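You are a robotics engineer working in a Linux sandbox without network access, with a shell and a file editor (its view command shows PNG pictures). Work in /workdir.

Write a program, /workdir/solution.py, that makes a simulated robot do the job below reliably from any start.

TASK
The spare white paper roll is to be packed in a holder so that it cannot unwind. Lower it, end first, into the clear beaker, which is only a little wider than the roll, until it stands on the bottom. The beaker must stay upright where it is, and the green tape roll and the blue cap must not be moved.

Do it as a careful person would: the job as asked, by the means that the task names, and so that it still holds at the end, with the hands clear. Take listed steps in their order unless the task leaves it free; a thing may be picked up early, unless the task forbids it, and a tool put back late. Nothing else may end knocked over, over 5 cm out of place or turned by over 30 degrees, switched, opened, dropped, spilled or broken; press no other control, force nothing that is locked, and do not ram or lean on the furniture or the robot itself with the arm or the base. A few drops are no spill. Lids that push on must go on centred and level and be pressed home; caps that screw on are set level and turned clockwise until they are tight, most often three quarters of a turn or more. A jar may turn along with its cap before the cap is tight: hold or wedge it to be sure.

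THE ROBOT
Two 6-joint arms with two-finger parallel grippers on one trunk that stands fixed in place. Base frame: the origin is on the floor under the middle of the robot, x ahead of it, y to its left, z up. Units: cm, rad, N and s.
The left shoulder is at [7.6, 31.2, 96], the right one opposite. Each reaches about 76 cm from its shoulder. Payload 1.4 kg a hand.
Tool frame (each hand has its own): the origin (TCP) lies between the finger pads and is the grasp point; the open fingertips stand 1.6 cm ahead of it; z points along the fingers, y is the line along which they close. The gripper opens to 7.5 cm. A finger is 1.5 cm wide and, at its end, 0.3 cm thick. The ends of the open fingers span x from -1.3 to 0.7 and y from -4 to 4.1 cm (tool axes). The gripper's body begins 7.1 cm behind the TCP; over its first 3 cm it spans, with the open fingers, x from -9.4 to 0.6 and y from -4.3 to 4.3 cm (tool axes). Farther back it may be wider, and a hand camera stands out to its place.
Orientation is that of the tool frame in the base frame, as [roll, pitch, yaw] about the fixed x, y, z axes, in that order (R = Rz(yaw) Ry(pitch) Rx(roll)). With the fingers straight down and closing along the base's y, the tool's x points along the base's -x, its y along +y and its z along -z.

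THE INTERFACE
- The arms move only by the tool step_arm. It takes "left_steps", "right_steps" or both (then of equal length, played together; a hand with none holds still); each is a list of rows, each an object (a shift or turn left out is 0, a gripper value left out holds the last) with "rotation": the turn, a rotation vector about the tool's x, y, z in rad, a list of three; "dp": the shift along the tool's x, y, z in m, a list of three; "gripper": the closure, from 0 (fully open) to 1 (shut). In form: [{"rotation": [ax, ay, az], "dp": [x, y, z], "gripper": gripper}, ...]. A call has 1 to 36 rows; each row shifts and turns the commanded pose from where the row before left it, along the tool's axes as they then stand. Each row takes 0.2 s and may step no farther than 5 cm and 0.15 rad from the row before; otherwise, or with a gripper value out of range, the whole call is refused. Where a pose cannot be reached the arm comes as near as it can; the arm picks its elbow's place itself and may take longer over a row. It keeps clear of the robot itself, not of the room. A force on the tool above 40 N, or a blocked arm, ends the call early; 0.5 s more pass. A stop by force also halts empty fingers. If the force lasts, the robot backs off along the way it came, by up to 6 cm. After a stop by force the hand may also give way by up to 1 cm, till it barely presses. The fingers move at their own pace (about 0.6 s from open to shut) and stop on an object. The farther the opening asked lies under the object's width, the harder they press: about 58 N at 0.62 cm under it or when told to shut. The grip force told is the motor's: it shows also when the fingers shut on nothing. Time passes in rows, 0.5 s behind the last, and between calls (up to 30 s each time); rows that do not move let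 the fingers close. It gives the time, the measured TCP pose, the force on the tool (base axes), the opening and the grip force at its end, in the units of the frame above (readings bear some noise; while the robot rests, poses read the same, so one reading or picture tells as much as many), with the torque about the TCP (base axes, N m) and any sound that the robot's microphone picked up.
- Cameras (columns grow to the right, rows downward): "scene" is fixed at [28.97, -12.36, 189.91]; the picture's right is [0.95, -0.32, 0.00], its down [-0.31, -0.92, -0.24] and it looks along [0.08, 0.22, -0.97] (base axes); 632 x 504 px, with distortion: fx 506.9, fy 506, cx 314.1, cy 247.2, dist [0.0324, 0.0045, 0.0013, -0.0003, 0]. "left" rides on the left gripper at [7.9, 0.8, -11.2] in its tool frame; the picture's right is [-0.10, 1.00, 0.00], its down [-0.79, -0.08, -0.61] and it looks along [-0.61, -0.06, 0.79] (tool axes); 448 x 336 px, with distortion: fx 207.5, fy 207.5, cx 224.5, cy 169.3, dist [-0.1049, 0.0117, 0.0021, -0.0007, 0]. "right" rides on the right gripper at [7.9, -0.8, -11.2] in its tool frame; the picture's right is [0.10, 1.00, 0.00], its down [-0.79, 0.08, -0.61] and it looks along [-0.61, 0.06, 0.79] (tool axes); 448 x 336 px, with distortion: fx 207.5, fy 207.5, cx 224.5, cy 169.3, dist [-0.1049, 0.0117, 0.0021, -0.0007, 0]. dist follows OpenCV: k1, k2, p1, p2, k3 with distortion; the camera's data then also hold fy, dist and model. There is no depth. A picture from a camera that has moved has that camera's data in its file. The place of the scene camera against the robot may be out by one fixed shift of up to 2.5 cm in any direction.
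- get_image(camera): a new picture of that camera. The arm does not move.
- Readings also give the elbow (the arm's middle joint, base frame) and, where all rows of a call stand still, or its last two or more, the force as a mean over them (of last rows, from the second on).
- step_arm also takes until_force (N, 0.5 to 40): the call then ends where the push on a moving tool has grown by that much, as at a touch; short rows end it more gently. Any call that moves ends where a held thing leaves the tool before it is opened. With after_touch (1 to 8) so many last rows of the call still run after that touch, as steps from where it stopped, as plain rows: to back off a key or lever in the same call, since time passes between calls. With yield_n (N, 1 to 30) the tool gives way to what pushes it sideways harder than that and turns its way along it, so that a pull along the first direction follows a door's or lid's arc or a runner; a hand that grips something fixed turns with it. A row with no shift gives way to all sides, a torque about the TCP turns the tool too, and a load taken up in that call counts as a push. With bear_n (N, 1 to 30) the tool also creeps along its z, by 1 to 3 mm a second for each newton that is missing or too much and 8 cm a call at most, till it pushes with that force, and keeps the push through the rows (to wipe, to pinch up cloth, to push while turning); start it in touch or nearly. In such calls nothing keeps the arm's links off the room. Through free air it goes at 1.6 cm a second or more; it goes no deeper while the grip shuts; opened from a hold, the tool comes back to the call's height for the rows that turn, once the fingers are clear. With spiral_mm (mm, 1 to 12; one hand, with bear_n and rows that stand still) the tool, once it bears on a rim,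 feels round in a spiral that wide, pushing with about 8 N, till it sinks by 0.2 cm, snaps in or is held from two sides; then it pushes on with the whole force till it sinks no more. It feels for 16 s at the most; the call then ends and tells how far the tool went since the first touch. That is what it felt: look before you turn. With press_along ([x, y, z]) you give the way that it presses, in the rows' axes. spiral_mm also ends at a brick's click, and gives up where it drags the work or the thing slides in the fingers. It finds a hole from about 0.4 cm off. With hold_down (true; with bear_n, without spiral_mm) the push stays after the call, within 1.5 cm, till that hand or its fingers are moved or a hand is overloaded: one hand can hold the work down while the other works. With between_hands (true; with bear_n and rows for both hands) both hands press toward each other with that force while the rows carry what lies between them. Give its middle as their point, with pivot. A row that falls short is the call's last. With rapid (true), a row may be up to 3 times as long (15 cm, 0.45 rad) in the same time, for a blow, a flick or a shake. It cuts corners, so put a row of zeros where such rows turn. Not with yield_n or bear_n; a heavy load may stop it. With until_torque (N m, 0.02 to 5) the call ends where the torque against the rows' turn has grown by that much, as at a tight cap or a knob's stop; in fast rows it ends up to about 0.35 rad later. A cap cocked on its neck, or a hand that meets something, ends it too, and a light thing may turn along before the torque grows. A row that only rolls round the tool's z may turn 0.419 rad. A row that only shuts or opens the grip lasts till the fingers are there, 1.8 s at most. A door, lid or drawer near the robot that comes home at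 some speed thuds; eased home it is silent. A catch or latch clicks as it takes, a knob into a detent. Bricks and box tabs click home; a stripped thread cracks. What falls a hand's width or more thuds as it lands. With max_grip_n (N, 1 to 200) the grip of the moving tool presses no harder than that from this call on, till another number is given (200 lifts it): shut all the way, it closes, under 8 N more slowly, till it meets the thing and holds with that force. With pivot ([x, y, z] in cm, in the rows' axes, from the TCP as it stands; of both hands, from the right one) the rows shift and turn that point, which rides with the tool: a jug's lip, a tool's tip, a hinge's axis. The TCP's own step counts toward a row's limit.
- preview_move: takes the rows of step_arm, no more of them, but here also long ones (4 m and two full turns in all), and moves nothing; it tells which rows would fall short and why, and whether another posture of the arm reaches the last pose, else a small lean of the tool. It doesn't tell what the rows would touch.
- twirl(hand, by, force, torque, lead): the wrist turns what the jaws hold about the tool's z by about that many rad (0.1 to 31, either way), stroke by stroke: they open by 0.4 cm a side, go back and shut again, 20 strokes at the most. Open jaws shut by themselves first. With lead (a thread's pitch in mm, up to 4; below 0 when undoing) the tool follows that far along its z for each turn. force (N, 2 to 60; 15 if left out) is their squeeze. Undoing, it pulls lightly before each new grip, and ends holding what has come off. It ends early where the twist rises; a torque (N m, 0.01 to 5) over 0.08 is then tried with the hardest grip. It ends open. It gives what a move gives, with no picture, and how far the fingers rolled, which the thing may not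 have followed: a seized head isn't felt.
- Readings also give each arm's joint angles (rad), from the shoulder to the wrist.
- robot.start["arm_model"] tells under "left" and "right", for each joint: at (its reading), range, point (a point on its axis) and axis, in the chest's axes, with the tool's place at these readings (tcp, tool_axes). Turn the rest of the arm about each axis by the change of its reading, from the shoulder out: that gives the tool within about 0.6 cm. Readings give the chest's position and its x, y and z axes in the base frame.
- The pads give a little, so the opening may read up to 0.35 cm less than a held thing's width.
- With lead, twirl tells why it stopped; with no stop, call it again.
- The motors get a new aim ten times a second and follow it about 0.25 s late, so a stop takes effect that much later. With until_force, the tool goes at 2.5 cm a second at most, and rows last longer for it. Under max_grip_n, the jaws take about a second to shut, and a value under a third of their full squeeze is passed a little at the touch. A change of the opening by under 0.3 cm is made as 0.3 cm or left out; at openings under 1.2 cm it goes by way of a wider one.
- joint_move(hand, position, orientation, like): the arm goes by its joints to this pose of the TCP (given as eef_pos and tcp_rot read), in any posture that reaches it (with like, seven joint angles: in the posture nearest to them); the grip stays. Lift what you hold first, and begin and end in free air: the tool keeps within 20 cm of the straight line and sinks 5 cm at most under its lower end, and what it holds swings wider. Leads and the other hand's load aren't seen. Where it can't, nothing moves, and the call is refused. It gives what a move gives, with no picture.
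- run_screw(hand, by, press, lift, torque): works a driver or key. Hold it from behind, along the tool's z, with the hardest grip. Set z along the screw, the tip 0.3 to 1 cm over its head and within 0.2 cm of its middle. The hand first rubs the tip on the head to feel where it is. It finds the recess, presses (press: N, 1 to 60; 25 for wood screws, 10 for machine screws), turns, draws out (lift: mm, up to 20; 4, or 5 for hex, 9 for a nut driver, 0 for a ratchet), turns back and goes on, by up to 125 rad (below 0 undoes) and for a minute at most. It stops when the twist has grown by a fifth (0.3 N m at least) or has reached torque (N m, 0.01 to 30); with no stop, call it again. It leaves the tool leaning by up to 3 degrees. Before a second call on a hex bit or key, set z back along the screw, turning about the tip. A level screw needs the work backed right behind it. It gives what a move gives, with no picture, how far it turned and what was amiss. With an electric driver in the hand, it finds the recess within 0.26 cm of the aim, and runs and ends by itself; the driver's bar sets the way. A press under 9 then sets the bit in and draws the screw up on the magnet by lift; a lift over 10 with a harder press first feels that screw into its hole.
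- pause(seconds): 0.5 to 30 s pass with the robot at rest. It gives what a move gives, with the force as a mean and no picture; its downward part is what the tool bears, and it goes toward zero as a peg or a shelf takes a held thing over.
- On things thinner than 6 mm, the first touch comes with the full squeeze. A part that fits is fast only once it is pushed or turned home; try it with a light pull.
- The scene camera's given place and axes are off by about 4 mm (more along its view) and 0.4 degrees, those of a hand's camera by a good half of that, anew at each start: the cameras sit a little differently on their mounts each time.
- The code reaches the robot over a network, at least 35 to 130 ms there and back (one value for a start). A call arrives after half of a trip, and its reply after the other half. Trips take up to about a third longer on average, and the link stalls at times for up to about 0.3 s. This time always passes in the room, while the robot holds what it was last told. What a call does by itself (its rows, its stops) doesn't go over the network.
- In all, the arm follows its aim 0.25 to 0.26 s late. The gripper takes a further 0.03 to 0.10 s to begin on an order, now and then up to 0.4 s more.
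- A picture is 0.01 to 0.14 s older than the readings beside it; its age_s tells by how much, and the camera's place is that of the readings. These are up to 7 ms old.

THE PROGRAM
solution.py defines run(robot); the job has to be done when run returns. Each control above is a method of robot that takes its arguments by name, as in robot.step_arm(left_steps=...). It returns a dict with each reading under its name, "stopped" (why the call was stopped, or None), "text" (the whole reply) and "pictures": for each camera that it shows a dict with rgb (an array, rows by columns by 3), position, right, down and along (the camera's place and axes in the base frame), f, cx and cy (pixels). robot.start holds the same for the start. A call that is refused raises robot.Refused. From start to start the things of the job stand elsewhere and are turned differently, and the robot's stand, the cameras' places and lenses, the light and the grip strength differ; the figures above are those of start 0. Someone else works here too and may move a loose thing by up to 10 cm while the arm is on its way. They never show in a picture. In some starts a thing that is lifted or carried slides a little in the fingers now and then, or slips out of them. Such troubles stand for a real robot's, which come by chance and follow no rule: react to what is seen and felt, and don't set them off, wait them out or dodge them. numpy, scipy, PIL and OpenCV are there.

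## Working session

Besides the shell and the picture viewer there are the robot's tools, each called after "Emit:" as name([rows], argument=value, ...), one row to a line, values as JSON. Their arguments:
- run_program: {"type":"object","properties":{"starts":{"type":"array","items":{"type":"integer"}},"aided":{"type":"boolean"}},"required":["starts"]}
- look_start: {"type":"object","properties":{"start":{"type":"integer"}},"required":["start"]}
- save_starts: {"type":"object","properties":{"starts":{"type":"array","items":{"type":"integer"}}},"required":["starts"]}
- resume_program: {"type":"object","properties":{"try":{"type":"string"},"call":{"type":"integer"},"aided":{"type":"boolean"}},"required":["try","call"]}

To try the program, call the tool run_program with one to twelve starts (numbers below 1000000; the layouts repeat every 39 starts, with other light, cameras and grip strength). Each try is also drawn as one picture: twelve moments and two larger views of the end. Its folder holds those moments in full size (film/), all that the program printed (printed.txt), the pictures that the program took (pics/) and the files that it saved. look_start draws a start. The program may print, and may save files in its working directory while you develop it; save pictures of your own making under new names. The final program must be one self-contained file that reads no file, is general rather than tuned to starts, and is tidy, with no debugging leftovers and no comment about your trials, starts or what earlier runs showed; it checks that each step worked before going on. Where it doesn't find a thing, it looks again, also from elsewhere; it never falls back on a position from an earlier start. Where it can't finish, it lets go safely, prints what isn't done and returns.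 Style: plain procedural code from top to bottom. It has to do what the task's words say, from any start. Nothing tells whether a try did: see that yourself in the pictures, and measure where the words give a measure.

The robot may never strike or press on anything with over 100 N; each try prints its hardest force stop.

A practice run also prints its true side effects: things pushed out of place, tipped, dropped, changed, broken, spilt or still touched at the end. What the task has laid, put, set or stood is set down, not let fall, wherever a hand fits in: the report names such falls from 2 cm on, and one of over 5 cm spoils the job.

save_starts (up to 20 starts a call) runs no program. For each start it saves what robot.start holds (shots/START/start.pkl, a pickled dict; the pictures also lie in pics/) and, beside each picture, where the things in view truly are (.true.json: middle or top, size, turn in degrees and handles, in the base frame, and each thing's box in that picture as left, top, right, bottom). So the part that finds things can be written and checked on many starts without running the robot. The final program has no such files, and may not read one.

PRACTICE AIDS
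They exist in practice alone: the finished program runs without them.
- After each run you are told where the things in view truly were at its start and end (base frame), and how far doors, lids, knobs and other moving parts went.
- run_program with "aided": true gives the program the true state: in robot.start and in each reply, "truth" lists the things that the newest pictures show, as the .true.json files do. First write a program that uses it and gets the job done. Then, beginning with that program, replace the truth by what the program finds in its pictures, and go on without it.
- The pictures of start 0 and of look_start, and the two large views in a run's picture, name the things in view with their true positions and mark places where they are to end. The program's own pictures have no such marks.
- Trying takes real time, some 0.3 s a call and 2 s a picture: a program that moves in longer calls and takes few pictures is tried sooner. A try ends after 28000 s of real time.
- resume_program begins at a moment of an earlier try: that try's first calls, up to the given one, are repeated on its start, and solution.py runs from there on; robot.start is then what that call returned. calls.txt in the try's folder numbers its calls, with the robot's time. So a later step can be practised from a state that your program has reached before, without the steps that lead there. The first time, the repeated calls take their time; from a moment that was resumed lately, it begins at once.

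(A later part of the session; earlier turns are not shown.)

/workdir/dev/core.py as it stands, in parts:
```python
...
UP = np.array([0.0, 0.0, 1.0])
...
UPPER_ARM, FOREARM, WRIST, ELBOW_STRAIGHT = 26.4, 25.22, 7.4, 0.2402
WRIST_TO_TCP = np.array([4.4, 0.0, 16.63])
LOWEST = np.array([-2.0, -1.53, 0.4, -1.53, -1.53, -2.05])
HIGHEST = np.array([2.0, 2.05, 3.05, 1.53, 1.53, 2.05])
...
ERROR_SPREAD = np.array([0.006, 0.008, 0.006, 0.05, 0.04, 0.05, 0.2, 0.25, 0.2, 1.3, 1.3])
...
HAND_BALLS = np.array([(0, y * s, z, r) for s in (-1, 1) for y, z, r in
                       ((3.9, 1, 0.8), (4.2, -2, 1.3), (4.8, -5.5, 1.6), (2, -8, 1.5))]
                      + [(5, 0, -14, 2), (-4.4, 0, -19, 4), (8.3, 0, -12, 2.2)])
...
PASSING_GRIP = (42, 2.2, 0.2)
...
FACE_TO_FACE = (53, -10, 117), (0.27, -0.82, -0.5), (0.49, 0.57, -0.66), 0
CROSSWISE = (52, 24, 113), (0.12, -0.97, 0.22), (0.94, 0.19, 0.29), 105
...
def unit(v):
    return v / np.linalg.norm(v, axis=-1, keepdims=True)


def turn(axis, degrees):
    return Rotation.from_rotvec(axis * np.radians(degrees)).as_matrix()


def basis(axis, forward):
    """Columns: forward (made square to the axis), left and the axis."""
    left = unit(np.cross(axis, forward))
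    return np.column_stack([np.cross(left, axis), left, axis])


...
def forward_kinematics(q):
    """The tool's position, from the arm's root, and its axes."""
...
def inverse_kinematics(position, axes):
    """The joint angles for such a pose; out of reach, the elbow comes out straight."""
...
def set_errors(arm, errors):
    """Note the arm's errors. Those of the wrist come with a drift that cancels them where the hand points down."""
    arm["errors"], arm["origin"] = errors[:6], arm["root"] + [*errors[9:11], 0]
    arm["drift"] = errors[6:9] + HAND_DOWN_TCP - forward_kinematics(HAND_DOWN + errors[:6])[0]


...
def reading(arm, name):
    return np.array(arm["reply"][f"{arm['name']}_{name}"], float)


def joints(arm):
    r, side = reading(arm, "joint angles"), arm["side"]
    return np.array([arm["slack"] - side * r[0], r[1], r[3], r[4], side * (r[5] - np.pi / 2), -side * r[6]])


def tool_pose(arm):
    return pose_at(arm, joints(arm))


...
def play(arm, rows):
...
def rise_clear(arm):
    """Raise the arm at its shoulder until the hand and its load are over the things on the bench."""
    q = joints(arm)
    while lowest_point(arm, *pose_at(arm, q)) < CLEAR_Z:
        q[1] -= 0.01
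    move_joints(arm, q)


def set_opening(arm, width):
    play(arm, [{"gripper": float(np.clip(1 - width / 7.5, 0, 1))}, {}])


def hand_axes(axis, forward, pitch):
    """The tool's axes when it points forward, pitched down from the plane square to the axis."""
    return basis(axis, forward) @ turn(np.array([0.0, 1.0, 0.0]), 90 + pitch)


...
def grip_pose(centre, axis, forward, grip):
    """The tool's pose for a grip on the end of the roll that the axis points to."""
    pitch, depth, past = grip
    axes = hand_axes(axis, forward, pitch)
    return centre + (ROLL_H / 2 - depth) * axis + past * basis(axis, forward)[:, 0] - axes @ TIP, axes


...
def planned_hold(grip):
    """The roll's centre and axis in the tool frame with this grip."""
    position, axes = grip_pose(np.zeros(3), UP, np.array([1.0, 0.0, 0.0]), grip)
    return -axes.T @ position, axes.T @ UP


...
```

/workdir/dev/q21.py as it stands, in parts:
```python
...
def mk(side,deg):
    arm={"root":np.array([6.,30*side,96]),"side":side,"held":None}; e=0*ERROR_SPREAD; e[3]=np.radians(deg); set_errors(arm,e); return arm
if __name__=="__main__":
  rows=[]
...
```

```bash
cd /workdir/dev; cat q8.py | cut -c1-260; python3 - <<'EOF'
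import pickle
st=pickle.load(open('../shots/0/start.pkl','rb'))
for j in st['arm_model']['left']['joints'] if 'joints' in st['arm_model']['left'] else [st['arm_model']['left']]: print(j)
EOF
```

```text
import sys;sys.path.insert(0,'dev')
from core import *
import core
np.set_printoptions(precision=2,suppress=True,linewidth=200)
def mk(side):return {"root":np.array([6,30*side,96.]),"errors":np.zeros(9),"held":None,"side":side}
G,T=mk(1),mk(-1)
def body(arm,q):
    p,a=pose_at(arm,q);B=np.column_stack([p+HAND_BALLS[:,:3]@a.T,HAND_BALLS[:,3]])
    o=np.array([np.cos(q[0]),np.sin(q[0]),0]);el=arm['root']+o*(2+UPPER_ARM*np.sin(q[1]))+UP*UPPER_ARM*np.cos(q[1]);f=q[1]+q[2]-ELBOW_STRAIGHT
    w=el+FOREARM*(o*np.sin(f)+UP*np.cos(f));w2=p-a@WRIST_TO_TCP
    return np.vstack([B]+[[*(el+(w-el)*t),4.5] for t in(0,.33,.66,1)]+[[*w2,4.5]])
def gap(A,B):return (np.linalg.norm(A[:,None,:3]-B[:,:3],axis=-1)-A[:,3,None]-B[:,3]).min()
def restq(arm):
    out=np.array([28,10*arm['side'],0]);return joints_for(arm,arm['root']+out+18*UP,hand_axes(UP,unit(out),55))
axis,forward=unit(np.array([.12,-.97,.22])),np.array([.94,.19,.29]);c=np.array([49,25,114.]);R=np.array([[*c,3.6]])
for gg in((50,2.5,.2),(37,1.7,.2),(10,1.2,.2),(-25,3.1,1.2),(-45,3.1,1.2)):
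    h=planned_hold(gg);h=(h[0],h[1]*np.sign(gg[0]));ax=basis(-axis,turn(axis,105)@-forward)@basis(h[1],UP).T;gp=c-ax@h[0];gq=joints_for(G,gp,ax);gq2=joints_for(G,gp-9*ax[:,2],ax)
    for tg in((2,1.05,-.3),(20,1.2,.2),(42,1.2,.2)):
        p,a=grip_pose(c,axis,forward,tg);sq=joints_for(T,p+5*axis-9*a[:,2],a);tq=joints_for(T,p,a);ts=np.linspace(0,1,30)
        go=min(gap(body(T,restq(T)+(sq-restq(T))*t),np.vstack([body(G,gq),R])) for t in ts)
        bk=min(gap(body(G,gq2+(restq(G)-gq2)*t),np.vstack([body(T,tq),R])) for t in ts)
        T['held']=planned_hold(tg);on=[]
        for rim in([58,-3,99.5],[70,-14,99.5],[62,19,99.5],[78,-4,99.5]):
            lp=lowering_pose(T,T['held'],np.array(rim),6)
            if lp:
                lq=joints_for(T,lp[0]+1.5*UP-7*outward(T,lp[0]),lp[1]);on.append(round(min(gap(body(T,tq+(lq-tq)*t),body(G,restq(G))) for t in ts),1))
        T['held']=None
        print(gg,tg,'room G %.2f back %.2f T %.2f off %.2f'%(joint_room(G,gp,ax),joint_room(G,gp-9*ax[:,2],ax),joint_room(T,p,a),joint_room(T,p+5*axis-9*a[:,2],a)),'gaps at %.1f go %.1f back %.1f'%(gap(body(G,gq),body(T,tq)),go,bk),np.array(on))
print(gq,tq,sq,restq(G))
for d in np.arange(50,81,1.):print(d,lowering_grips(T,np.array([6+d,-30,99.5]))[:1],end='; ')
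print()
for c in(np.array([49,25,114.]),np.array([52,25,114.]),np.array([52,24,112.])):
  R=np.array([[*c,3.6]])
  for gg in((50,2.5,.2),(37,1.7,.2),(10,1.2,.2),(-45,3.1,1.2)):
    h=planned_hold(gg);h=(h[0],h[1]*np.sign(gg[0]));ax=basis(-axis,turn(axis,105)@-forward)@basis(h[1],UP).T;gp=c-ax@h[0]
    p,a=grip_pose(c,axis,forward,(2,1.05,-.3));tq=joints_for(T,p,a)
    print(c,gg,'T %.2f low %.1f'%(joint_room(T,p,a),lowest_point(T,p,a)),[(d,round(float(joint_room(G,gp-d*ax[:,2],ax)),2),round(float(min(gap(body(G,joints_for(G,gp-d*ax[:,2],ax)*(1-t)+restq(G)*t),np.vstack([body(T,tq),R])) for t in ts)),1)) for d in(0,4,6,8)
{'at': [-0.63094, 0.02374, 0.0, 1.58441, 1.53065, 1.57848, -0.6257], 'range': [[-2.58309, 3.01942], [-1.53589, 2.05949], [0.0, 0.0], [0.03491, 3.05433], [-1.53589, 1.53589], [0.03491, 3.10669], [-2.05949, 2.05949]], 'point': [[6.0, 30.0, -4.09], [7.62, 31.18, 0.0], [7.62, 31.18, 0.0], [8.12, 31.55, 26.39], [28.08, 46.12, 31.47], [31.28, 48.47, 24.08], [28.08, 46.16, 20.54]], 'axis': [[0.0, 0.0, -1.0], [-0.5899, 0.8075, 0.0], [0.0, 0.0, 0.0], [-0.5899, 0.8075, 0.0], [-0.5899, 0.8075, 0.0], [0.8075, 0.5899, 0.0028], [0.0023, -0.0078, 1.0]], 'slides': [False, False, False, False, False, False, False], 'tcp': [23.65, 46.24, 7.45], 'tool_axes': [[-1.0, -0.0052, 0.0022], [-0.0051, 1.0, 0.0078], [-0.0023, 0.0078, -1.0]]}
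```

```bash
cd /workdir/dev; cat > q28.py <<'EOF'
import sys; sys.path.insert(0,'.')
from core import *
from scipy.optimize import differential_evolution, minimize
from q21 import mk
np.set_printoptions(precision=2, suppress=True, linewidth=220)
G,T=mk(1,0),mk(-1,0)
def J(arm,p,a): return inverse_kinematics(p-arm['root'],a)
def body(arm,q):
    p,a=forward_kinematics(q); p=p+arm['root']; B=np.column_stack([p+HAND_BALLS[:,:3]@a.T,HAND_BALLS[:,3]])
    o=np.array([np.cos(q[0]),np.sin(q[0]),0]);el=arm['root']+o*(2+UPPER_ARM*np.sin(q[1]))+UP*UPPER_ARM*np.cos(q[1]);f=q[1]+q[2]-ELBOW_STRAIGHT
    w=el+FOREARM*(o*np.sin(f)+UP*np.cos(f));w2=p-a@WRIST_TO_TCP
    return np.vstack([B]+[[*(el+(w-el)*t),4.5] for t in(0,.33,.66,1)]+[[*w2,4.5]])
def gap(A,B):return (np.linalg.norm(A[:,None,:3]-B[:,:3],axis=-1)-A[:,3,None]-B[:,3]).min()
def restq(arm):
    out=np.array([28,10*arm['side'],0]);return J(arm,arm['root']+out+18*UP,hand_axes(UP,unit(out),55))
def hold(g): h=planned_hold(g); return h[0],h[1]*np.sign(g[0])
def room(q): 
    r=np.minimum(q-LOWEST,HIGHEST-q); r[2]=min(r[2],q[2]-1.1); return r
def qs(c,axis,fw,tw,GG,TG):
    A=[];B=[]
    for gg in GG:
        h=hold(gg); ax=basis(-axis,turn(axis,tw)@-fw)@basis(h[1],UP).T; gp=c-ax@h[0]; A.append((J(G,gp,ax),J(G,gp-6.5*ax[:,2],ax)))
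    for tg in TG:
        p,a=grip_pose(c,axis,fw,tg); B.append((J(T,p,a),J(T,p+2*axis-6*a[:,2],a)))
    return A,B
def decode(x,base):
    c,axis,fw,tw=base; R=Rotation.from_rotvec(x[3:6]).as_matrix(); axis=R@unit(np.array(axis)); fw=basis(axis,R@np.array(fw))[:,0]
    return np.array(c)+x[:3],axis,fw,tw+x[6]
def cost(x,base,GG,TG,minx):
    P=decode(x,base); A,B=qs(*P,GG,TG)
    r=min(min(room(a).min(),room(b).min()+.08) for a,b in A+B)
    low=min((body(arm,q)[:,2]-body(arm,q)[:,3]).min() for arm,S in((G,A[:1]+A[-1:]),(T,B[:1]+B[-1:])) for _,q in S)
    return -r+.1*max(104-low,0)+.004*max(P[0][2]-112,0)+.05*max(minx-P[0][0],0)
def report(P,GG,TG):
    print(P); A,B=qs(*P,GG,TG); ts=np.linspace(0,1,30); R=np.array([[*P[0],3.6]])
    for g,(a,b) in zip(GG,A): print('  giver',g,a,b,'low %.1f'%(body(G,b)[:,2]-body(G,b)[:,3]).min(),'gap at',[round(float(gap(body(G,a),body(T,t[0]))),1) for t in B],'leaving',[round(float(min(gap(body(G,b+(restq(G)-b)*s),np.vstack([body(T,t[0]),R])) for s in ts)),1) for t in B])
    for g,(a,b) in zip(TG,B): print('  taker',g,a,b,'low %.1f'%(body(T,b)[:,2]-body(T,b)[:,3]).min(),'coming',[round(float(min(gap(body(T,b+(restq(T)-b)*s),np.vstack([body(G,t[0]),R])) for s in ts)),1) for t in A])
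if __name__=="__main__":
    GG=((56,2.5,.2),(50,2.5,.2),(43,2.2,.2),(36,1.7,.2)); TG=((2,1.05,-.3),(20,1.2,.2),(34,1.2,.2),PASSING_GRIP)
    report(decode(np.zeros(7),FACE_TO_FACE),GG,TG)
    for tw,minx in ((0.01,44),(0.01,36),(20,44)):
        r=differential_evolution(cost,[(-20,3),(-15,15),(-8,10)]+[(-.8,.8)]*3+[(-tw,tw)],args=(FACE_TO_FACE,GG,TG,minx),popsize=8,maxiter=70,seed=1,polish=False)
        print(r.fun); report(decode(r.x,FACE_TO_FACE),GG,TG)
EOF
time python3 q28.py
```

```text
(array([ 53., -10., 117.]), array([ 0.27, -0.82, -0.5 ]), array([ 0.49,  0.57, -0.66]), np.float64(0.0))
  giver (56, 2.5, 0.2) [-0.45  0.66  0.91  0.12 -1.17  0.7 ] [-0.32  0.55  1.05  0.13 -1.29  0.75] low 109.6 gap at [2.0, 1.9, 2.0, 1.1] leaving [3.9, 3.9, 3.9, 3.9]
  giver (50, 2.5, 0.2) [-0.43  0.67  1.03 -0.25 -1.24  0.47] [-0.31  0.59  1.19 -0.42 -1.37  0.39] low 107.8 gap at [2.0, 1.9, 2.0, 1.0] leaving [3.9, 3.9, 3.9, 3.9]
  giver (43, 2.2, 0.2) [-0.41  0.76  1.06 -0.8  -1.3   0.06] [-0.29  0.8   1.11 -1.24 -1.39 -0.31] low 106.0 gap at [2.3, 2.2, 2.3, 1.3] leaving [4.0, 4.0, 4.0, 4.0]
  giver (36, 1.7, 0.2) [-0.4   0.95  0.88 -1.29 -1.29 -0.4 ] [-0.28  1.13  0.64 -1.65 -1.33 -0.84] low 102.7 gap at [2.8, 2.7, 2.8, 1.8] leaving [4.3, 4.3, 4.3, 4.3]
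  taker (2, 1.05, -0.3) [0.09 0.42 0.94 1.09 0.58 1.74] [-0.04  0.41  0.8   1.31  0.66  1.61] low 115.7 coming [4.7, 4.7, 4.7, 4.7]
  taker (20, 1.2, 0.2) [0.03 0.46 1.07 0.89 0.93 1.72] [-0.13  0.5   0.91  1.21  1.02  1.49] low 114.7 coming [5.1, 5.1, 5.1, 5.1]
  taker (34, 1.2, 0.2) [0.   0.53 1.14 0.71 1.19 1.75] [-0.16  0.66  0.83  1.28  1.28  1.34] low 112.3 coming [5.6, 5.6, 5.6, 5.6]
  taker (42, 2.2, 0.2) [0.02 0.54 1.22 0.48 1.31 1.89] [-0.15  0.78  0.72  1.38  1.41  1.23] low 110.3 coming [5.0, 5.0, 5.0, 5.0]
-0.10249659571561538
(array([ 44.44,  -0.33, 113.21]), array([ 0.73, -0.66, -0.17]), array([ 0.63,  0.75, -0.17]), np.float64(0.0009011064918365386))
  giver (56, 2.5, 0.2) [-0.45 -0.07  2.15 -0.45 -0.86  1.38] [-0.27 -0.22  2.26 -0.39 -1.04  1.4 ] low 107.7 gap at [2.0, 1.9, 2.0, 1.1] leaving [3.9, 3.9, 3.9, 3.9]
  giver (50, 2.5, 0.2) [-0.4  -0.01  2.12 -0.51 -1.01  1.35] [-0.22 -0.13  2.22 -0.48 -1.19  1.36] low 107.4 gap at [2.0, 1.9, 2.0, 1.0] leaving [3.9, 3.9, 3.9, 3.9]
  giver (43, 2.2, 0.2) [-0.36  0.05  2.1  -0.62 -1.18  1.29] [-0.17 -0.02  2.18 -0.67 -1.36  1.26] low 107.0 gap at [2.3, 2.2, 2.3, 1.3] leaving [4.0, 4.0, 4.0, 4.0]
  giver (36, 1.7, 0.2) [-0.31  0.13  2.08 -0.83 -1.33  1.15] [-0.13  0.22  2.13 -1.49 -1.5   0.63] low 104.2 gap at [2.8, 2.7, 2.8, 1.8] leaving [4.3, 4.3, 4.3, 4.3]
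  taker (2, 1.05, -0.3) [ 0.33  0.01  2.03 -0.27  0.57  1.64] [ 0.17 -0.13  2.13 -0.2   0.73  1.59] low 108.5 coming [4.7, 4.7, 4.7, 4.7]
  taker (20, 1.2, 0.2) [ 0.26  0.22  1.86 -0.32  0.95  1.64] [ 0.08  0.15  1.91 -0.24  1.12  1.56] low 107.6 coming [5.1, 5.1, 5.1, 5.1]
  taker (34, 1.2, 0.2) [ 0.23  0.39  1.69 -0.35  1.22  1.66] [ 0.06  0.38  1.67 -0.19  1.38  1.53] low 106.9 coming [5.6, 5.6, 5.6, 5.6]
  taker (42, 2.2, 0.2) [ 0.25  0.47  1.61 -0.42  1.34  1.73] [ 0.09  0.48  1.54 -0.16  1.5   1.53] low 106.6 coming [5.1, 5.1, 5.1, 5.1]
-0.1495954563968221
(array([ 36.  ,  -0.08, 115.72]), array([ 0.64, -0.65, -0.4 ]), array([ 0.42,  0.74, -0.53]), np.float64(-0.007934112417798414))
  giver (56, 2.5, 0.2) [-0.59 -0.37  2.2  -0.21 -0.68  0.87] [-0.39 -0.57  2.29 -0.09 -0.88  0.89] low 109.4 gap at [2.0, 1.9, 2.0, 1.1] leaving [3.9, 3.9, 3.9, 3.9]
  giver (50, 2.5, 0.2) [-0.53 -0.35  2.26 -0.39 -0.81  0.81] [-0.31 -0.51  2.37 -0.35 -1.03  0.79] low 108.0 gap at [2.0, 1.9, 2.0, 1.0] leaving [3.8, 3.8, 3.8, 3.8]
  giver (43, 2.2, 0.2) [-0.47 -0.29  2.32 -0.66 -0.95  0.69] [-0.24 -0.4   2.45 -0.78 -1.18  0.57] low 106.5 gap at [2.3, 2.2, 2.3, 1.3] leaving [3.8, 3.8, 3.8, 3.8]
  giver (36, 1.7, 0.2) [-0.42 -0.2   2.37 -1.02 -1.07  0.5 ] [-0.19 -0.19  2.5  -1.45 -1.27  0.18] low 105.3 gap at [2.8, 2.7, 2.8, 1.8] leaving [3.7, 3.7, 3.7, 3.7]
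  taker (2, 1.05, -0.3) [ 0.4  -0.12  1.74  0.61  0.57  1.68] [ 0.22 -0.18  1.68  0.83  0.72  1.53] low 113.8 coming [4.7, 4.7, 4.7, 4.7]
  taker (20, 1.2, 0.2) [0.32 0.01 1.76 0.47 0.95 1.64] [0.12 0.02 1.64 0.82 1.1  1.35] low 112.5 coming [5.1, 5.1, 5.1, 5.1]
  taker (34, 1.2, 0.2) [0.29 0.14 1.74 0.36 1.22 1.63] [0.09 0.27 1.47 1.05 1.34 1.06] low 111.4 coming [5.6, 5.6, 5.6, 5.6]
  taker (42, 2.2, 0.2) [0.31 0.19 1.75 0.21 1.34 1.72] [0.12 0.46 1.27 1.44 1.45 0.69] low 109.8 coming [5.1, 5.1, 5.1, 5.1]
-0.12090562205463688
(array([ 43.99,  -6.9 , 110.84]), array([ 0.64, -0.74, -0.19]), array([ 0.68,  0.67, -0.29]), np.float64(7.317794576727974))
  giver (56, 2.5, 0.2) [-0.57  0.11  2.03 -0.47 -0.87  1.39] [-0.41 -0.04  2.16 -0.43 -1.02  1.42] low 105.7 gap at [1.9, 1.9, 2.0, 1.0] leaving [3.9, 3.9, 3.9, 3.9]
  giver (50, 2.5, 0.2) [-0.53  0.16  2.   -0.52 -1.01  1.37] [-0.36  0.05  2.11 -0.49 -1.18  1.4 ] low 105.3 gap at [1.9, 2.0, 2.0, 1.0] leaving [3.9, 3.9, 3.9, 3.9]
  giver (43, 2.2, 0.2) [-0.48  0.22  1.96 -0.6  -1.18  1.32] [-0.32  0.15  2.05 -0.61 -1.34  1.33] low 105.0 gap at [2.2, 2.3, 2.3, 1.3] leaving [4.0, 4.0, 4.0, 4.0]
  giver (36, 1.7, 0.2) [-0.45  0.3   1.93 -0.77 -1.33  1.2 ] [-0.28  0.3   2.   -1.06 -1.49  0.98] low 104.6 gap at [2.7, 2.7, 2.8, 1.8] leaving [4.3, 4.3, 4.3, 4.3]
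  taker (2, 1.05, -0.3) [ 0.18 -0.11  2.12 -0.07  0.6   1.57] [-0.01 -0.24  2.15  0.08  0.78  1.48] low 107.5 coming [4.7, 4.7, 4.7, 4.7]
  taker (20, 1.2, 0.2) [ 0.1   0.1   1.97 -0.11  0.99  1.53] [-0.09  0.06  1.94  0.13  1.16  1.34] low 106.6 coming [5.1, 5.1, 5.1, 5.1]
  taker (34, 1.2, 0.2) [ 0.08  0.27  1.81 -0.06  1.25  1.47] [-0.1   0.34  1.61  0.54  1.4   1.  ] low 105.6 coming [5.6, 5.6, 5.6, 5.6]
  taker (42, 2.2, 0.2) [ 0.1   0.35  1.73 -0.03  1.37  1.45] [-0.08  0.63  1.15  1.37  1.48  0.35] low 105.2 coming [5.1, 5.1, 5.1, 5.1]
real	2m11.793s
user	2m0.577s
sys	0m0.224s
```

```bash
cd /workdir/dev; cat > q29.py <<'EOF'
from q28 import *
if sys.argv[1]=='f':
    GG=((56,2.5,.2),(50,2.5,.2),(43,2.2,.2),(36,1.7,.2)); TG=((2,1.05,-.3),(20,1.2,.2),(34,1.2,.2),PASSING_GRIP)
    for tw,minx in ((10,48),(10,51)):
        r=differential_evolution(cost,[(-10,3),(-10,15),(-8,10)]+[(-.8,.8)]*3+[(-tw,tw)],args=(FACE_TO_FACE,GG,TG,minx),popsize=8,maxiter=80,seed=1,polish=False)
        print(r.fun); report(decode(r.x,FACE_TO_FACE),GG,TG)
else:
    GG=((34,1.7,.2),(10,1.2,.2),(-25,3.1,1.2),(-45,3.1,1.2)); TG=(PASSING_GRIP,)
    report(decode(np.zeros(7),CROSSWISE),GG,TG)
    for tw,minx in ((10,48),(10,44)):
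        r=differential_evolution(cost,[(-10,3),(-25,10),(-8,10)]+[(-.8,.8)]*3+[(-tw,tw)],args=(CROSSWISE,GG,TG,minx),popsize=8,maxiter=80,seed=1,polish=False)
        print(r.fun); report(decode(r.x,CROSSWISE),GG,TG)
EOF
python3 q29.py f > f.txt & python3 q29.py c > c.txt; wait; cat f.txt c.txt
```

```text
-0.09239370078115987
(array([ 47.97,   0.66, 111.79]), array([ 0.71, -0.64, -0.3 ]), array([ 0.57,  0.77, -0.29]), np.float64(1.621555141708877))
  giver (56, 2.5, 0.2) [-0.39  0.04  1.99 -0.29 -0.91  1.31] [-0.22 -0.1   2.08 -0.2  -1.07  1.36] low 107.5 gap at [2.0, 1.9, 2.0, 1.0] leaving [3.9, 3.9, 3.9, 3.9]
  giver (50, 2.5, 0.2) [-0.34  0.09  1.97 -0.37 -1.05  1.27] [-0.17 -0.01  2.05 -0.29 -1.22  1.33] low 107.0 gap at [2.0, 1.9, 2.0, 1.0] leaving [3.9, 3.9, 3.9, 3.9]
  giver (43, 2.2, 0.2) [-0.3   0.15  1.96 -0.51 -1.21  1.19] [-0.13  0.09  2.03 -0.47 -1.38  1.23] low 106.4 gap at [2.3, 2.2, 2.3, 1.3] leaving [4.0, 4.0, 4.0, 4.0]
  giver (36, 1.7, 0.2) [-0.27  0.24  1.96 -0.79 -1.36  1.  ] [-0.1   0.32  2.   -1.44 -1.51  0.48] low 104.1 gap at [2.8, 2.7, 2.8, 1.8] leaving [4.2, 4.2, 4.2, 4.2]
  taker (2, 1.05, -0.3) [ 0.31  0.18  1.81 -0.07  0.62  1.69] [0.17 0.06 1.89 0.01 0.76 1.62] low 108.1 coming [4.7, 4.7, 4.7, 4.7]
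  taker (20, 1.2, 0.2) [ 0.25  0.39  1.65 -0.16  0.99  1.7 ] [ 0.1   0.33  1.69 -0.03  1.14  1.59] low 106.7 coming [5.1, 5.1, 5.1, 5.1]
  taker (34, 1.2, 0.2) [ 0.24  0.56  1.5  -0.26  1.25  1.78] [ 0.08  0.56  1.45 -0.02  1.4   1.58] low 105.4 coming [5.6, 5.6, 5.6, 5.6]
  taker (42, 2.2, 0.2) [ 0.25  0.65  1.44 -0.45  1.37  1.93] [ 0.1   0.66  1.38 -0.22  1.52  1.75] low 104.7 coming [5.1, 5.1, 5.1, 5.1]
-0.08357156468866933
(array([ 51.28,  -1.87, 112.75]), array([ 0.69, -0.67, -0.27]), array([ 0.62,  0.74, -0.27]), np.float64(2.105147968593346))
  giver (56, 2.5, 0.2) [-0.4   0.21  1.78 -0.26 -0.95  1.34] [-0.25  0.08  1.89 -0.2  -1.1   1.39] low 108.3 gap at [2.0, 1.9, 2.0, 1.0] leaving [3.9, 3.9, 3.9, 3.9]
  giver (50, 2.5, 0.2) [-0.36  0.26  1.76 -0.32 -1.09  1.31] [-0.21  0.16  1.85 -0.27 -1.24  1.36] low 107.8 gap at [2.0, 1.9, 2.0, 1.0] leaving [3.9, 3.9, 3.9, 3.9]
  giver (43, 2.2, 0.2) [-0.32  0.32  1.73 -0.44 -1.24  1.23] [-0.17  0.25  1.8  -0.43 -1.39  1.26] low 107.2 gap at [2.3, 2.2, 2.3, 1.3] leaving [4.0, 4.0, 4.0, 4.0]
  giver (36, 1.7, 0.2) [-0.29  0.4   1.71 -0.72 -1.38  1.02] [-0.14  0.49  1.74 -1.41 -1.52  0.45] low 104.5 gap at [2.8, 2.7, 2.8, 1.8] leaving [4.3, 4.3, 4.3, 4.3]
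  taker (2, 1.05, -0.3) [ 0.24  0.24  1.71 -0.04  0.64  1.66] [0.1  0.12 1.8  0.03 0.77 1.6 ] low 109.0 coming [4.7, 4.7, 4.7, 4.7]
  taker (20, 1.2, 0.2) [ 0.19  0.44  1.53 -0.09  1.    1.67] [0.04 0.39 1.56 0.03 1.15 1.56] low 107.6 coming [5.1, 5.1, 5.1, 5.1]
  taker (34, 1.2, 0.2) [ 0.17  0.62  1.35 -0.15  1.26  1.72] [0.02 0.63 1.27 0.13 1.4  1.51] low 106.4 coming [5.6, 5.6, 5.6, 5.6]
  taker (42, 2.2, 0.2) [ 0.19  0.71  1.28 -0.3   1.38  1.85] [0.04 0.75 1.11 0.17 1.52 1.5 ] low 106.0 coming [5.1, 5.1, 5.1, 5.1]
(array([ 52.,  24., 113.]), array([ 0.12, -0.97,  0.22]), array([0.94, 0.18, 0.29]), np.float64(105.0))
  giver (34, 1.7, 0.2) [ 0.27  0.32  1.3   0.99 -0.86 -1.56] [ 0.4   0.33  1.11  1.31 -0.92 -1.37] low 113.4 gap at [4.0] leaving [3.9]
  giver (10, 1.2, 0.2) [ 0.15  0.24  1.19  1.12 -0.38 -1.67] [ 0.22  0.23  0.98  1.37 -0.42 -1.61] low 114.9 gap at [3.2] leaving [4.1]
  giver (-25, 3.1, 1.2) [-0.02  0.24  1.14  1.05 -0.53  1.3 ] [ 0.09  0.21  0.97  1.3  -0.6   1.39] low 114.1 gap at [2.3] leaving [2.9]
  giver (-45, 3.1, 1.2) [ 0.14  0.22  1.29  0.92 -0.97  1.39] [ 0.29  0.26  1.1   1.29 -1.06  1.63] low 112.6 gap at [2.8] leaving [3.1]
  taker (42, 2.2, 0.2) [ 0.75  0.77  1.12 -0.38  0.15  1.21] [ 0.7   0.47  1.59 -0.56  0.2   1.22] low 106.9 coming [5.1, 5.1, 5.1, 5.1]
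-0.42723821388914157
(array([ 48.75,  20.51, 112.34]), array([ 0.01, -0.99,  0.11]), array([0.94, 0.04, 0.33]), np.float64(114.83250566807469))
  giver (34, 1.7, 0.2) [ 0.2   0.11  1.59  0.73 -0.8  -1.49] [ 0.34  0.07  1.48  1.02 -0.89 -1.31] low 112.0 gap at [3.6] leaving [4.2]
  giver (10, 1.2, 0.2) [ 0.05 -0.03  1.6   0.79 -0.28 -1.62] [ 0.11 -0.13  1.49  1.01 -0.33 -1.57] low 113.2 gap at [2.8] leaving [4.1]
  giver (-25, 3.1, 1.2) [-0.15 -0.04  1.58  0.73 -0.4   1.36] [-0.06 -0.14  1.5   0.94 -0.47  1.43] low 112.4 gap at [1.8] leaving [2.9]
  giver (-45, 3.1, 1.2) [ 0.04 -0.01  1.63  0.68 -0.89  1.49] [ 0.21 -0.03  1.51  1.   -1.    1.7 ] low 111.3 gap at [2.4] leaving [3.1]
  taker (42, 2.2, 0.2) [ 0.79  0.58  1.58 -0.76 -0.    1.25] [ 0.76  0.34  1.98 -0.92  0.03  1.26] low 104.3 coming [5.1, 5.1, 5.1, 5.1]
-0.4280068881528407
(array([ 49.71,  19.06, 113.33]), array([-0.04, -0.99,  0.11]), array([0.92, 0.01, 0.39]), np.float64(114.28911648852898))
  giver (34, 1.7, 0.2) [ 0.16  0.14  1.55  0.68 -0.81 -1.49] [ 0.3   0.09  1.46  0.96 -0.91 -1.32] low 112.7 gap at [3.6] leaving [4.3]
  giver (10, 1.2, 0.2) [ 0.01 -0.01  1.57  0.74 -0.29 -1.62] [ 0.08 -0.12  1.5   0.94 -0.34 -1.57] low 113.8 gap at [2.9] leaving [4.1]
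  giver (-25, 3.1, 1.2) [-0.18 -0.02  1.56  0.69 -0.4   1.38] [-0.09 -0.14  1.5   0.89 -0.47  1.44] low 113.0 gap at [1.8] leaving [2.9]
  giver (-45, 3.1, 1.2) [ 0.01  0.02  1.6   0.63 -0.89  1.49] [ 0.18 -0.02  1.5   0.94 -1.02  1.7 ] low 112.0 gap at [2.5] leaving [3.1]
  taker (42, 2.2, 0.2) [ 0.77  0.56  1.6  -0.81 -0.01  1.21] [ 0.73  0.33  2.   -0.98  0.02  1.21] low 104.0 coming [5.0, 5.0, 5.0, 5.0]
```

```bash
cd /workdir; sed -n 30,62p runs/019_start59/calls.txt | tr '\n' ';'; tail -22 runs/019_start59/calls.txt | tr '\n' ';'; grep -E "errors" runs/019_start59/out.txt | sed -n 9p
cat > dev/x2.py <<'EOF'

np.set_printoptions(precision=2, suppress=True, linewidth=200)
DEEPER = 1.3
def run(robot):
    arm = {"robot": robot, "name": "left", "side": 1, "root": np.array([6.0, 30.0, 96.0]), "reply": robot.start, "sightings": [], "slack": 0.0, "held": None}
    set_errors(arm, 0 * ERROR_SPREAD)
    arm["aim"], arm["sag"] = joints(arm), np.zeros(6)
    def look(tag):
        r = robot.get_image(camera="left"); t = [x for x in r["truth"] if x["name"] == "paper roll"][0]
        print(tag, t["centre"], t["tilt"], "tcp", reading(arm, "eef_pos"), reading(arm, "gripper_width"), reading(arm, "grasp_force"))
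    look("start")
    if DEEPER:
        p, a = tool_pose(arm); d = unit(a[:, 2] * [1, 1, 0]) * DEEPER
        play(arm, [{"dp": (a.T @ d / 300).tolist()}] * 3); arm["aim"] = joints(arm); look("deeper")
    set_opening(arm, 6); set_opening(arm, 0); look("closed")
    arm["held"] = planned_hold((50, 2.5, 0.2))
    try: rise_clear(arm)
    except RuntimeError as e: print(e)
    look("lifted")
EOF
cat dev/core.py dev/x2.py > solution.py
```

```text
30 97.0 s step_arm;31 103.7 s step_arm;32 111.6 s step_arm;33 112.4 s step_arm;34 120.1 s step_arm;35 120.9 s step_arm;36 120.9 s get_image;37 127.6 s step_arm;38 132.2 s step_arm;39 132.2 s get_image;40 141.5 s step_arm;41 142.6 s step_arm;42 150.4 s step_arm;43 151.3 s step_arm;44 158.1 s step_arm;45 164.7 s step_arm;46 168.8 s step_arm;47 168.9 s get_image;48 172.7 s step_arm;49 173.7 s step_arm;50 173.7 s get_image;51 177.4 s step_arm;52 178.3 s step_arm;53 179.3 s step_arm;54 180.4 s step_arm;55 181.4 s step_arm;56 182.3 s step_arm;57 182.4 s get_image;58 185.2 s step_arm;59 186.4 s step_arm;60 188.3 s step_arm;61 189.1 s step_arm;62 190.4 s step_arm;179 564.6 s step_arm;180 566.0 s step_arm;181 573.8 s step_arm;182 574.9 s step_arm;183 575.6 s step_arm;184 576.6 s step_arm;185 577.6 s step_arm;186 578.3 s joint_move;187 579.3 s step_arm;188 580.4 s step_arm;189 581.2 s step_arm;190 582.1 s step_arm;191 583.1 s step_arm;192 583.8 s joint_move;193 584.8 s step_arm;194 585.7 s step_arm;195 586.5 s step_arm;196 587.4 s step_arm;197 588.4 s step_arm;198 589.1 s joint_move;199 590.1 s step_arm;200 591.0 s step_arm;     errors [ 0.04  0.04 -0.    0.4  -2.74 -1.73] drift [-0.07  0.92  0.09] origin [0.72 0.19 0.  ] thing [62.4   8.36 92.85]
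```

Emit:
resume_program(try="019_start59", call=57, aided=true)

```text
start 59: the program ran to its end; ended at 188 s after 8 calls; force stops 0; side effects: none; picture: runs/020_start59/film.png
truly, at the start (base frame, cm): paper roll middle [61.8, 8.4, 92.8], turned 8.0 degrees; lab beaker middle [79.8, -7.6, 94.7], turned 26.0 degrees; insulating tape middle [76.0, 13.9, 90.9], turned 164.0 degrees; cap middle [68.0, 27.7, 91.3], turned -90.0 degrees
truly, at the end (base frame, cm): paper roll middle [63.5, 8.6, 92.8], turned 9.0 degrees; lab beaker middle [79.8, -7.6, 94.7], turned 26.0 degrees; insulating tape middle [76.0, 13.9, 90.9], turned 164.0 degrees; cap middle [68.0, 27.7, 91.3], turned -90.0 degrees
start [61.8, 8.4, 92.8] 0 tcp [61.72  8.2  94.78] 7.49 0.2
deeper [61.8, 8.4, 92.8] 0 tcp [62.92  7.75 95.53] 7.49 0.1
closed [61.7, 8.5, 92.9] 0 tcp [62.78  7.74 95.35] 5.31 57.0
the left arm was stopped: stopped in row 6 (left hand): the held thing left the tool; the commanded pose is now the measured one
lifted [63.5, 8.6, 92.8] 0 tcp [ 61.97   8.16 106.23] 0.0 43.4
```

```bash
cd /workdir; tail -22 runs/019_start56/calls.txt | tr '\n' ';'; sed -n '/== lower_in/,$p' runs/019_start56/out.txt | cut -c1-180; python3 - <<'EOF'
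import pickle
for r in ('019_start56','019_start50'):
  L=pickle.load(open(f'runs/{r}/log.pkl','rb'))
  for i,e in list(enumerate(L))[-5:]:
    T=e['truth']; print(i,e['kind'],{n:(t['centre'],t['tilt'],t['yaw']) for n,t in T.items() if n in('paper roll','lab beaker')})
EOF
tail -22 runs/019_start50/calls.txt | tr '\n' ';'; grep -E "!!" runs/019_start56/out.txt
```

```text
45 135.7 s step_arm;46 138.9 s step_arm;47 142.9 s step_arm;48 142.9 s get_image;49 146.8 s step_arm;50 147.9 s step_arm;51 149.1 s step_arm;52 150.3 s step_arm;53 151.4 s step_arm;54 152.6 s step_arm;55 153.8 s step_arm;56 155.0 s step_arm;57 155.0 s get_image;58 156.0 s step_arm;59 157.2 s step_arm;60 158.3 s step_arm;61 159.7 s step_arm;62 162.7 s step_arm;63 165.3 s step_arm;64 165.3 s get_image;65 174.1 s step_arm;66 180.7 s step_arm;== lower_in 118.1 
  fit#13 left roll s=1.71 at [ 57.51  18.6  107.96] moved [ 0.05 -0.04 -0.02] daxis [-0.02  0.01  0.  ] err [ 0.11 -0.2   0.03]
  held left [ 2.02 -0.02  2.46] pitch 43.4 depth 1.19 w 5.36 t 129.0
  fit#14 left beak s=2.51 at [57.68  9.39 99.42] moved [-0.12 -0.04 -0.08] daxis [-0.02  0.02 -0.  ] err [ 0.07 -0.35 -0.08]
     errors [-0.02  0.1   0.05 -0.62  2.71  0.65] drift [-0.49 -0.83  0.33] origin [-0.11 -0.33  0.  ] thing [57.8   9.43 99.5 ]
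  settle [ 57.44   9.59 106.91] [0.19] first [-0.17  0.06 -0.01] last [-0.17  0.06 -0.01] F [-5.7  2.1 -4.2] q3 0.85 pitch 43.4
  fit#15 left roll s=1.57 at [ 57.62   9.48 103.75] moved [-0.01 -0.02  0.  ] daxis [-0.  0. -0.] err [ 0.22 -0.22  0.02]
  held left [ 2.03 -0.02  2.45] pitch 43.6 depth 1.20 w 5.36 t 142.9
  fit#16 left beak s=2.13 at [57.76  9.43 99.44] moved [-0.04  0.01 -0.06] daxis [ 0. -0. -0.] err [ 0.15 -0.31 -0.06]
     errors [-0.02  0.05  0.06 -0.6   2.69  0.69] drift [-0.48 -0.83  0.31] origin [-0.09 -0.34  0.  ] thing [57.8   9.43 99.5 ]
  settle [ 57.45   9.58 106.21] [0.27] first [ 0.1  -0.04 -0.24] last [ 0.1  -0.04 -0.24] F [ 7.8 -3.3  4.8] q3 0.87 pitch 43.6
  settle [ 57.45   9.58 105.61] [0.15] first [ 0.05 -0.02 -0.14] last [ 0.05 -0.02 -0.14] F [-0.6  0.2 -3.1] q3 0.92 pitch 43.6
  settle [ 57.45   9.58 104.91] [0.17] first [-0.02  0.01  0.17] last [-0.02  0.01  0.17] F [ 6.3 -2.1  2.1] q3 0.95 pitch 43.6
  settle [ 57.45   9.58 104.21] [0.15] first [ 0.06 -0.02  0.13] last [ 0.06 -0.02  0.13] F [ 5.7 -2.4  2.2] q3 0.99 pitch 43.6
  settle [ 57.45   9.58 103.4 ] [0.21] first [-0.08  0.03 -0.19] last [-0.08  0.03 -0.19] F [11.9 -4.4  4.3] q3 1.06 pitch 43.6
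  settle [ 57.45   9.58 102.5 ] [0.04] first [-0.    0.   -0.04] last [-0.    0.   -0.04] F [ 7.2 -2.2  1.6] q3 1.09 pitch 43.6
  settle [ 57.45   9.58 101.6 ] [0.07] first [-0.06  0.02  0.01] last [-0.06  0.02  0.01] F [ 7.9 -2.3  1.4] q3 1.15 pitch 43.6
  settle [ 57.45   9.58 101.1 ] [0.13] first [-0.   -0.03 -0.12] last [-0.   -0.03 -0.12] F [ 3.6 -1.2  1.8] q3 1.18 pitch 43.6
  RELEASE roll-rim [-0.01 -0.04 -1.77] tilts 2 0 fall 4.5 meant [ 0.   -0.05 -1.68] depth 1.20
  opening 6.2 6.17
  opening 4.2 4.19
  opening 7.5 7.47
== check_packed 159.7 
  fit#18 left beak s=2.53 at [58.35  9.1  99.52] moved [ 0.55 -0.33  0.02] daxis [-0.03  0.02 -0.  ] err [ 0.35 -0.26  0.02]
  fit#19 left roll s=2.21 at [58.57  9.14 93.3 ] moved [0.04 0.19 0.03] daxis [-0.01 -0.01  0.  ] err [ 0.37 -0.16  0.07]
Done: the roll stands on the bottom of the beaker.
15 roll_score {'paper roll': ([57.4, 9.7, 103.7], 2, -96.0), 'lab beaker': ([57.8, 9.8, 94.7], 0, -163.0)}
16 beaker_score {'paper roll': ([57.4, 9.7, 103.7], 2, -96.0), 'lab beaker': ([57.8, 9.8, 94.7], 0, -163.0)}
17 none {'paper roll': ([57.6, 9.7, 97.7], 2, -96.0), 'lab beaker': ([57.8, 9.8, 94.7], 0, -163.0)}
18 beaker_score {'paper roll': ([58.2, 9.3, 93.2], 0, -97.0), 'lab beaker': ([58.2, 9.4, 94.7], 0, -168.0)}
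19 roll_score {'paper roll': ([58.2, 9.3, 93.2], 0, -97.0), 'lab beaker': ([58.2, 9.4, 94.7], 0, -168.0)}
23 roll_score {'paper roll': ([71.0, -11.2, 103.4], 179, -141.0), 'lab beaker': ([71.3, -11.2, 94.7], 0, -62.0)}
24 beaker_score {'paper roll': ([71.0, -11.2, 103.4], 179, -141.0), 'lab beaker': ([71.3, -11.2, 94.7], 0, -62.0)}
25 none {'paper roll': ([71.2, -11.2, 97.6], 179, -141.0), 'lab beaker': ([71.3, -11.2, 94.7], 0, -62.0)}
26 beaker_score {'paper roll': ([72.0, -11.1, 93.2], 180, -146.0), 'lab beaker': ([71.9, -10.8, 94.7], 0, -70.0)}
27 roll_score {'paper roll': ([72.0, -11.1, 93.2], 180, -146.0), 'lab beaker': ([71.9, -10.8, 94.7], 0, -70.0)}
87 293.9 s step_arm;88 294.9 s step_arm;89 296.1 s step_arm;90 297.4 s step_arm;91 298.6 s step_arm;92 299.7 s step_arm;93 300.7 s step_arm;94 302.0 s step_arm;95 303.2 s step_arm;96 304.4 s step_arm;97 305.5 s step_arm;98 306.5 s step_arm;99 306.6 s get_image;100 307.7 s step_arm;101 308.9 s step_arm;102 310.8 s step_arm;103 312.0 s step_arm;104 315.5 s step_arm;105 319.1 s step_arm;106 319.2 s get_image;107 328.2 s step_arm;108 335.3 s step_arm;   !! reach ['right hand out of reach, approached as far as the arm can: row 3 (row 3: joint 4 at its end (1 is at the shoulder); short by 0.9 cm and 0.0 rad)']
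```

```bash
cd /workdir; cat > dev/x3.py <<'EOF'

np.set_printoptions(precision=2, suppress=True, linewidth=200)
NAME, SIDE = "left", 1
def run(robot):
    arm = {"robot": robot, "name": NAME, "side": SIDE, "root": np.array([6.0, 30.0 * SIDE, 96.0]), "reply": robot.start, "sightings": [], "slack": 0.0, "held": None}
    set_errors(arm, 0 * ERROR_SPREAD)
    arm["aim"], arm["sag"] = joints(arm), np.zeros(6)
    def look(tag):
        r = robot.get_image(camera=NAME)
        print(tag, [(t["centre"], t["tilt"], t["yaw"]) for t in r["truth"] if t["name"] in ("paper roll", "lab beaker")], "tcp", reading(arm, "eef_pos"), reading(arm, "gripper_width"), reading(arm, "force"))
    look("start")
    set_opening(arm, 6.2); look("open")
    set_opening(arm, 4.2); look("shut")
    rise_clear(arm); look("risen")
EOF
cat dev/core.py dev/x3.py > solution.py
```

```text
(no output)
```

Emit:
resume_program(try="019_start56", call=57, aided=true)

```text
start 56: the program ran to its end; ended at 159 s after 7 calls; force stops 0; side effects: none; picture: runs/021_start56/film.png
truly, at the start (base frame, cm): paper roll middle [58.2, 21.4, 92.8], turned -84.0 degrees; lab beaker middle [57.8, 9.8, 94.7], turned -163.0 degrees; insulating tape middle [48.9, 28.5, 90.9], turned 115.0 degrees; cap middle [51.0, 41.5, 91.3], turned -90.0 degrees; blue crate middle [55.5, -43.5, 95.2], turned -90.0 degrees
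truly, at the end (base frame, cm): lab beaker middle [58.5, 9.3, 94.7], turned -168.0 degrees; insulating tape middle [48.9, 28.5, 90.9], turned 115.0 degrees; cap middle [51.0, 41.5, 91.3], turned -90.0 degrees; blue crate middle [55.5, -43.5, 95.2], turned -90.0 degrees
start [([57.6, 9.7, 97.7], 2, -96.0), ([57.8, 9.8, 94.7], 0, -163.0)] tcp [ 57.62  10.18 100.64] 5.36 [ 2.6 -1.5  1.5]
open [([58.3, 9.4, 93.2], 0, -100.0), ([58.5, 9.3, 94.7], 0, -168.0)] tcp [ 57.93  10.2  101.07] 6.17 [ 1.1 -0.8  0.7]
shut [([58.3, 9.4, 93.2], 0, -100.0), ([58.5, 9.3, 94.7], 0, -168.0)] tcp [ 57.93  10.17 101.08] 4.19 [ 1.9 -1.6 -0.1]
risen [([58.3, 9.4, 93.2], 0, -100.0), ([58.5, 9.3, 94.7], 0, -168.0)] tcp [ 57.57  10.25 104.13] 4.19 [ 5.1 -2.2  1.1]
```

```bash
cd /workdir; sed -i 's|    look("start")|    look("start"); p, a = tool_pose(arm); play(arm, [{"dp": (a.T @ UP * 0.012).tolist()}]); arm["aim"] = joints(arm); look("up")|' dev/x3.py; cat dev/core.py dev/x3.py > solution.py
```

```text
(no output)
```

Emit:
resume_program(try="019_start56", call=57, aided=true)

```text
start 56: the program ran to its end; ended at 159 s after 9 calls; force stops 0; side effects: none; picture: runs/022_start56/film.png
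truly, at the start (base frame, cm): paper roll middle [58.2, 21.4, 92.8], turned -84.0 degrees; lab beaker middle [57.8, 9.8, 94.7], turned -163.0 degrees; insulating tape middle [48.9, 28.5, 90.9], turned 115.0 degrees; cap middle [51.0, 41.5, 91.3], turned -90.0 degrees; blue crate middle [55.5, -43.5, 95.2], turned -90.0 degrees
truly, at the end (base frame, cm): lab beaker middle [57.7, 9.8, 94.7], turned -163.0 degrees; insulating tape middle [48.9, 28.5, 90.9], turned 115.0 degrees; cap middle [51.0, 41.5, 91.3], turned -90.0 degrees; blue crate middle [55.5, -43.5, 95.2], turned -90.0 degrees
start [([57.6, 9.7, 97.7], 2, -96.0), ([57.8, 9.8, 94.7], 0, -163.0)] tcp [ 57.63  10.17 100.62] 5.36 [ 3.  -0.7  1.8]
up [([57.5, 9.7, 98.6], 2, -96.0), ([57.8, 9.8, 94.7], 0, -163.0)] tcp [ 57.57  10.22 101.53] 5.36 [-6.1  1.1 -4.5]
open [([57.7, 9.8, 94.7], 0, -163.0)] tcp [ 57.73  10.11 102.01] 6.17 [-3.9  0.8 -1.6]
shut [([57.7, 9.8, 94.7], 0, -163.0)] tcp [ 57.87  10.1  102.11] 4.19 [ 0.7 -0.6  0.6]
risen [([57.7, 9.8, 94.7], 0, -163.0)] tcp [ 57.66  10.15 104.24] 4.19 [ 5.7 -1.7  1.3]
```

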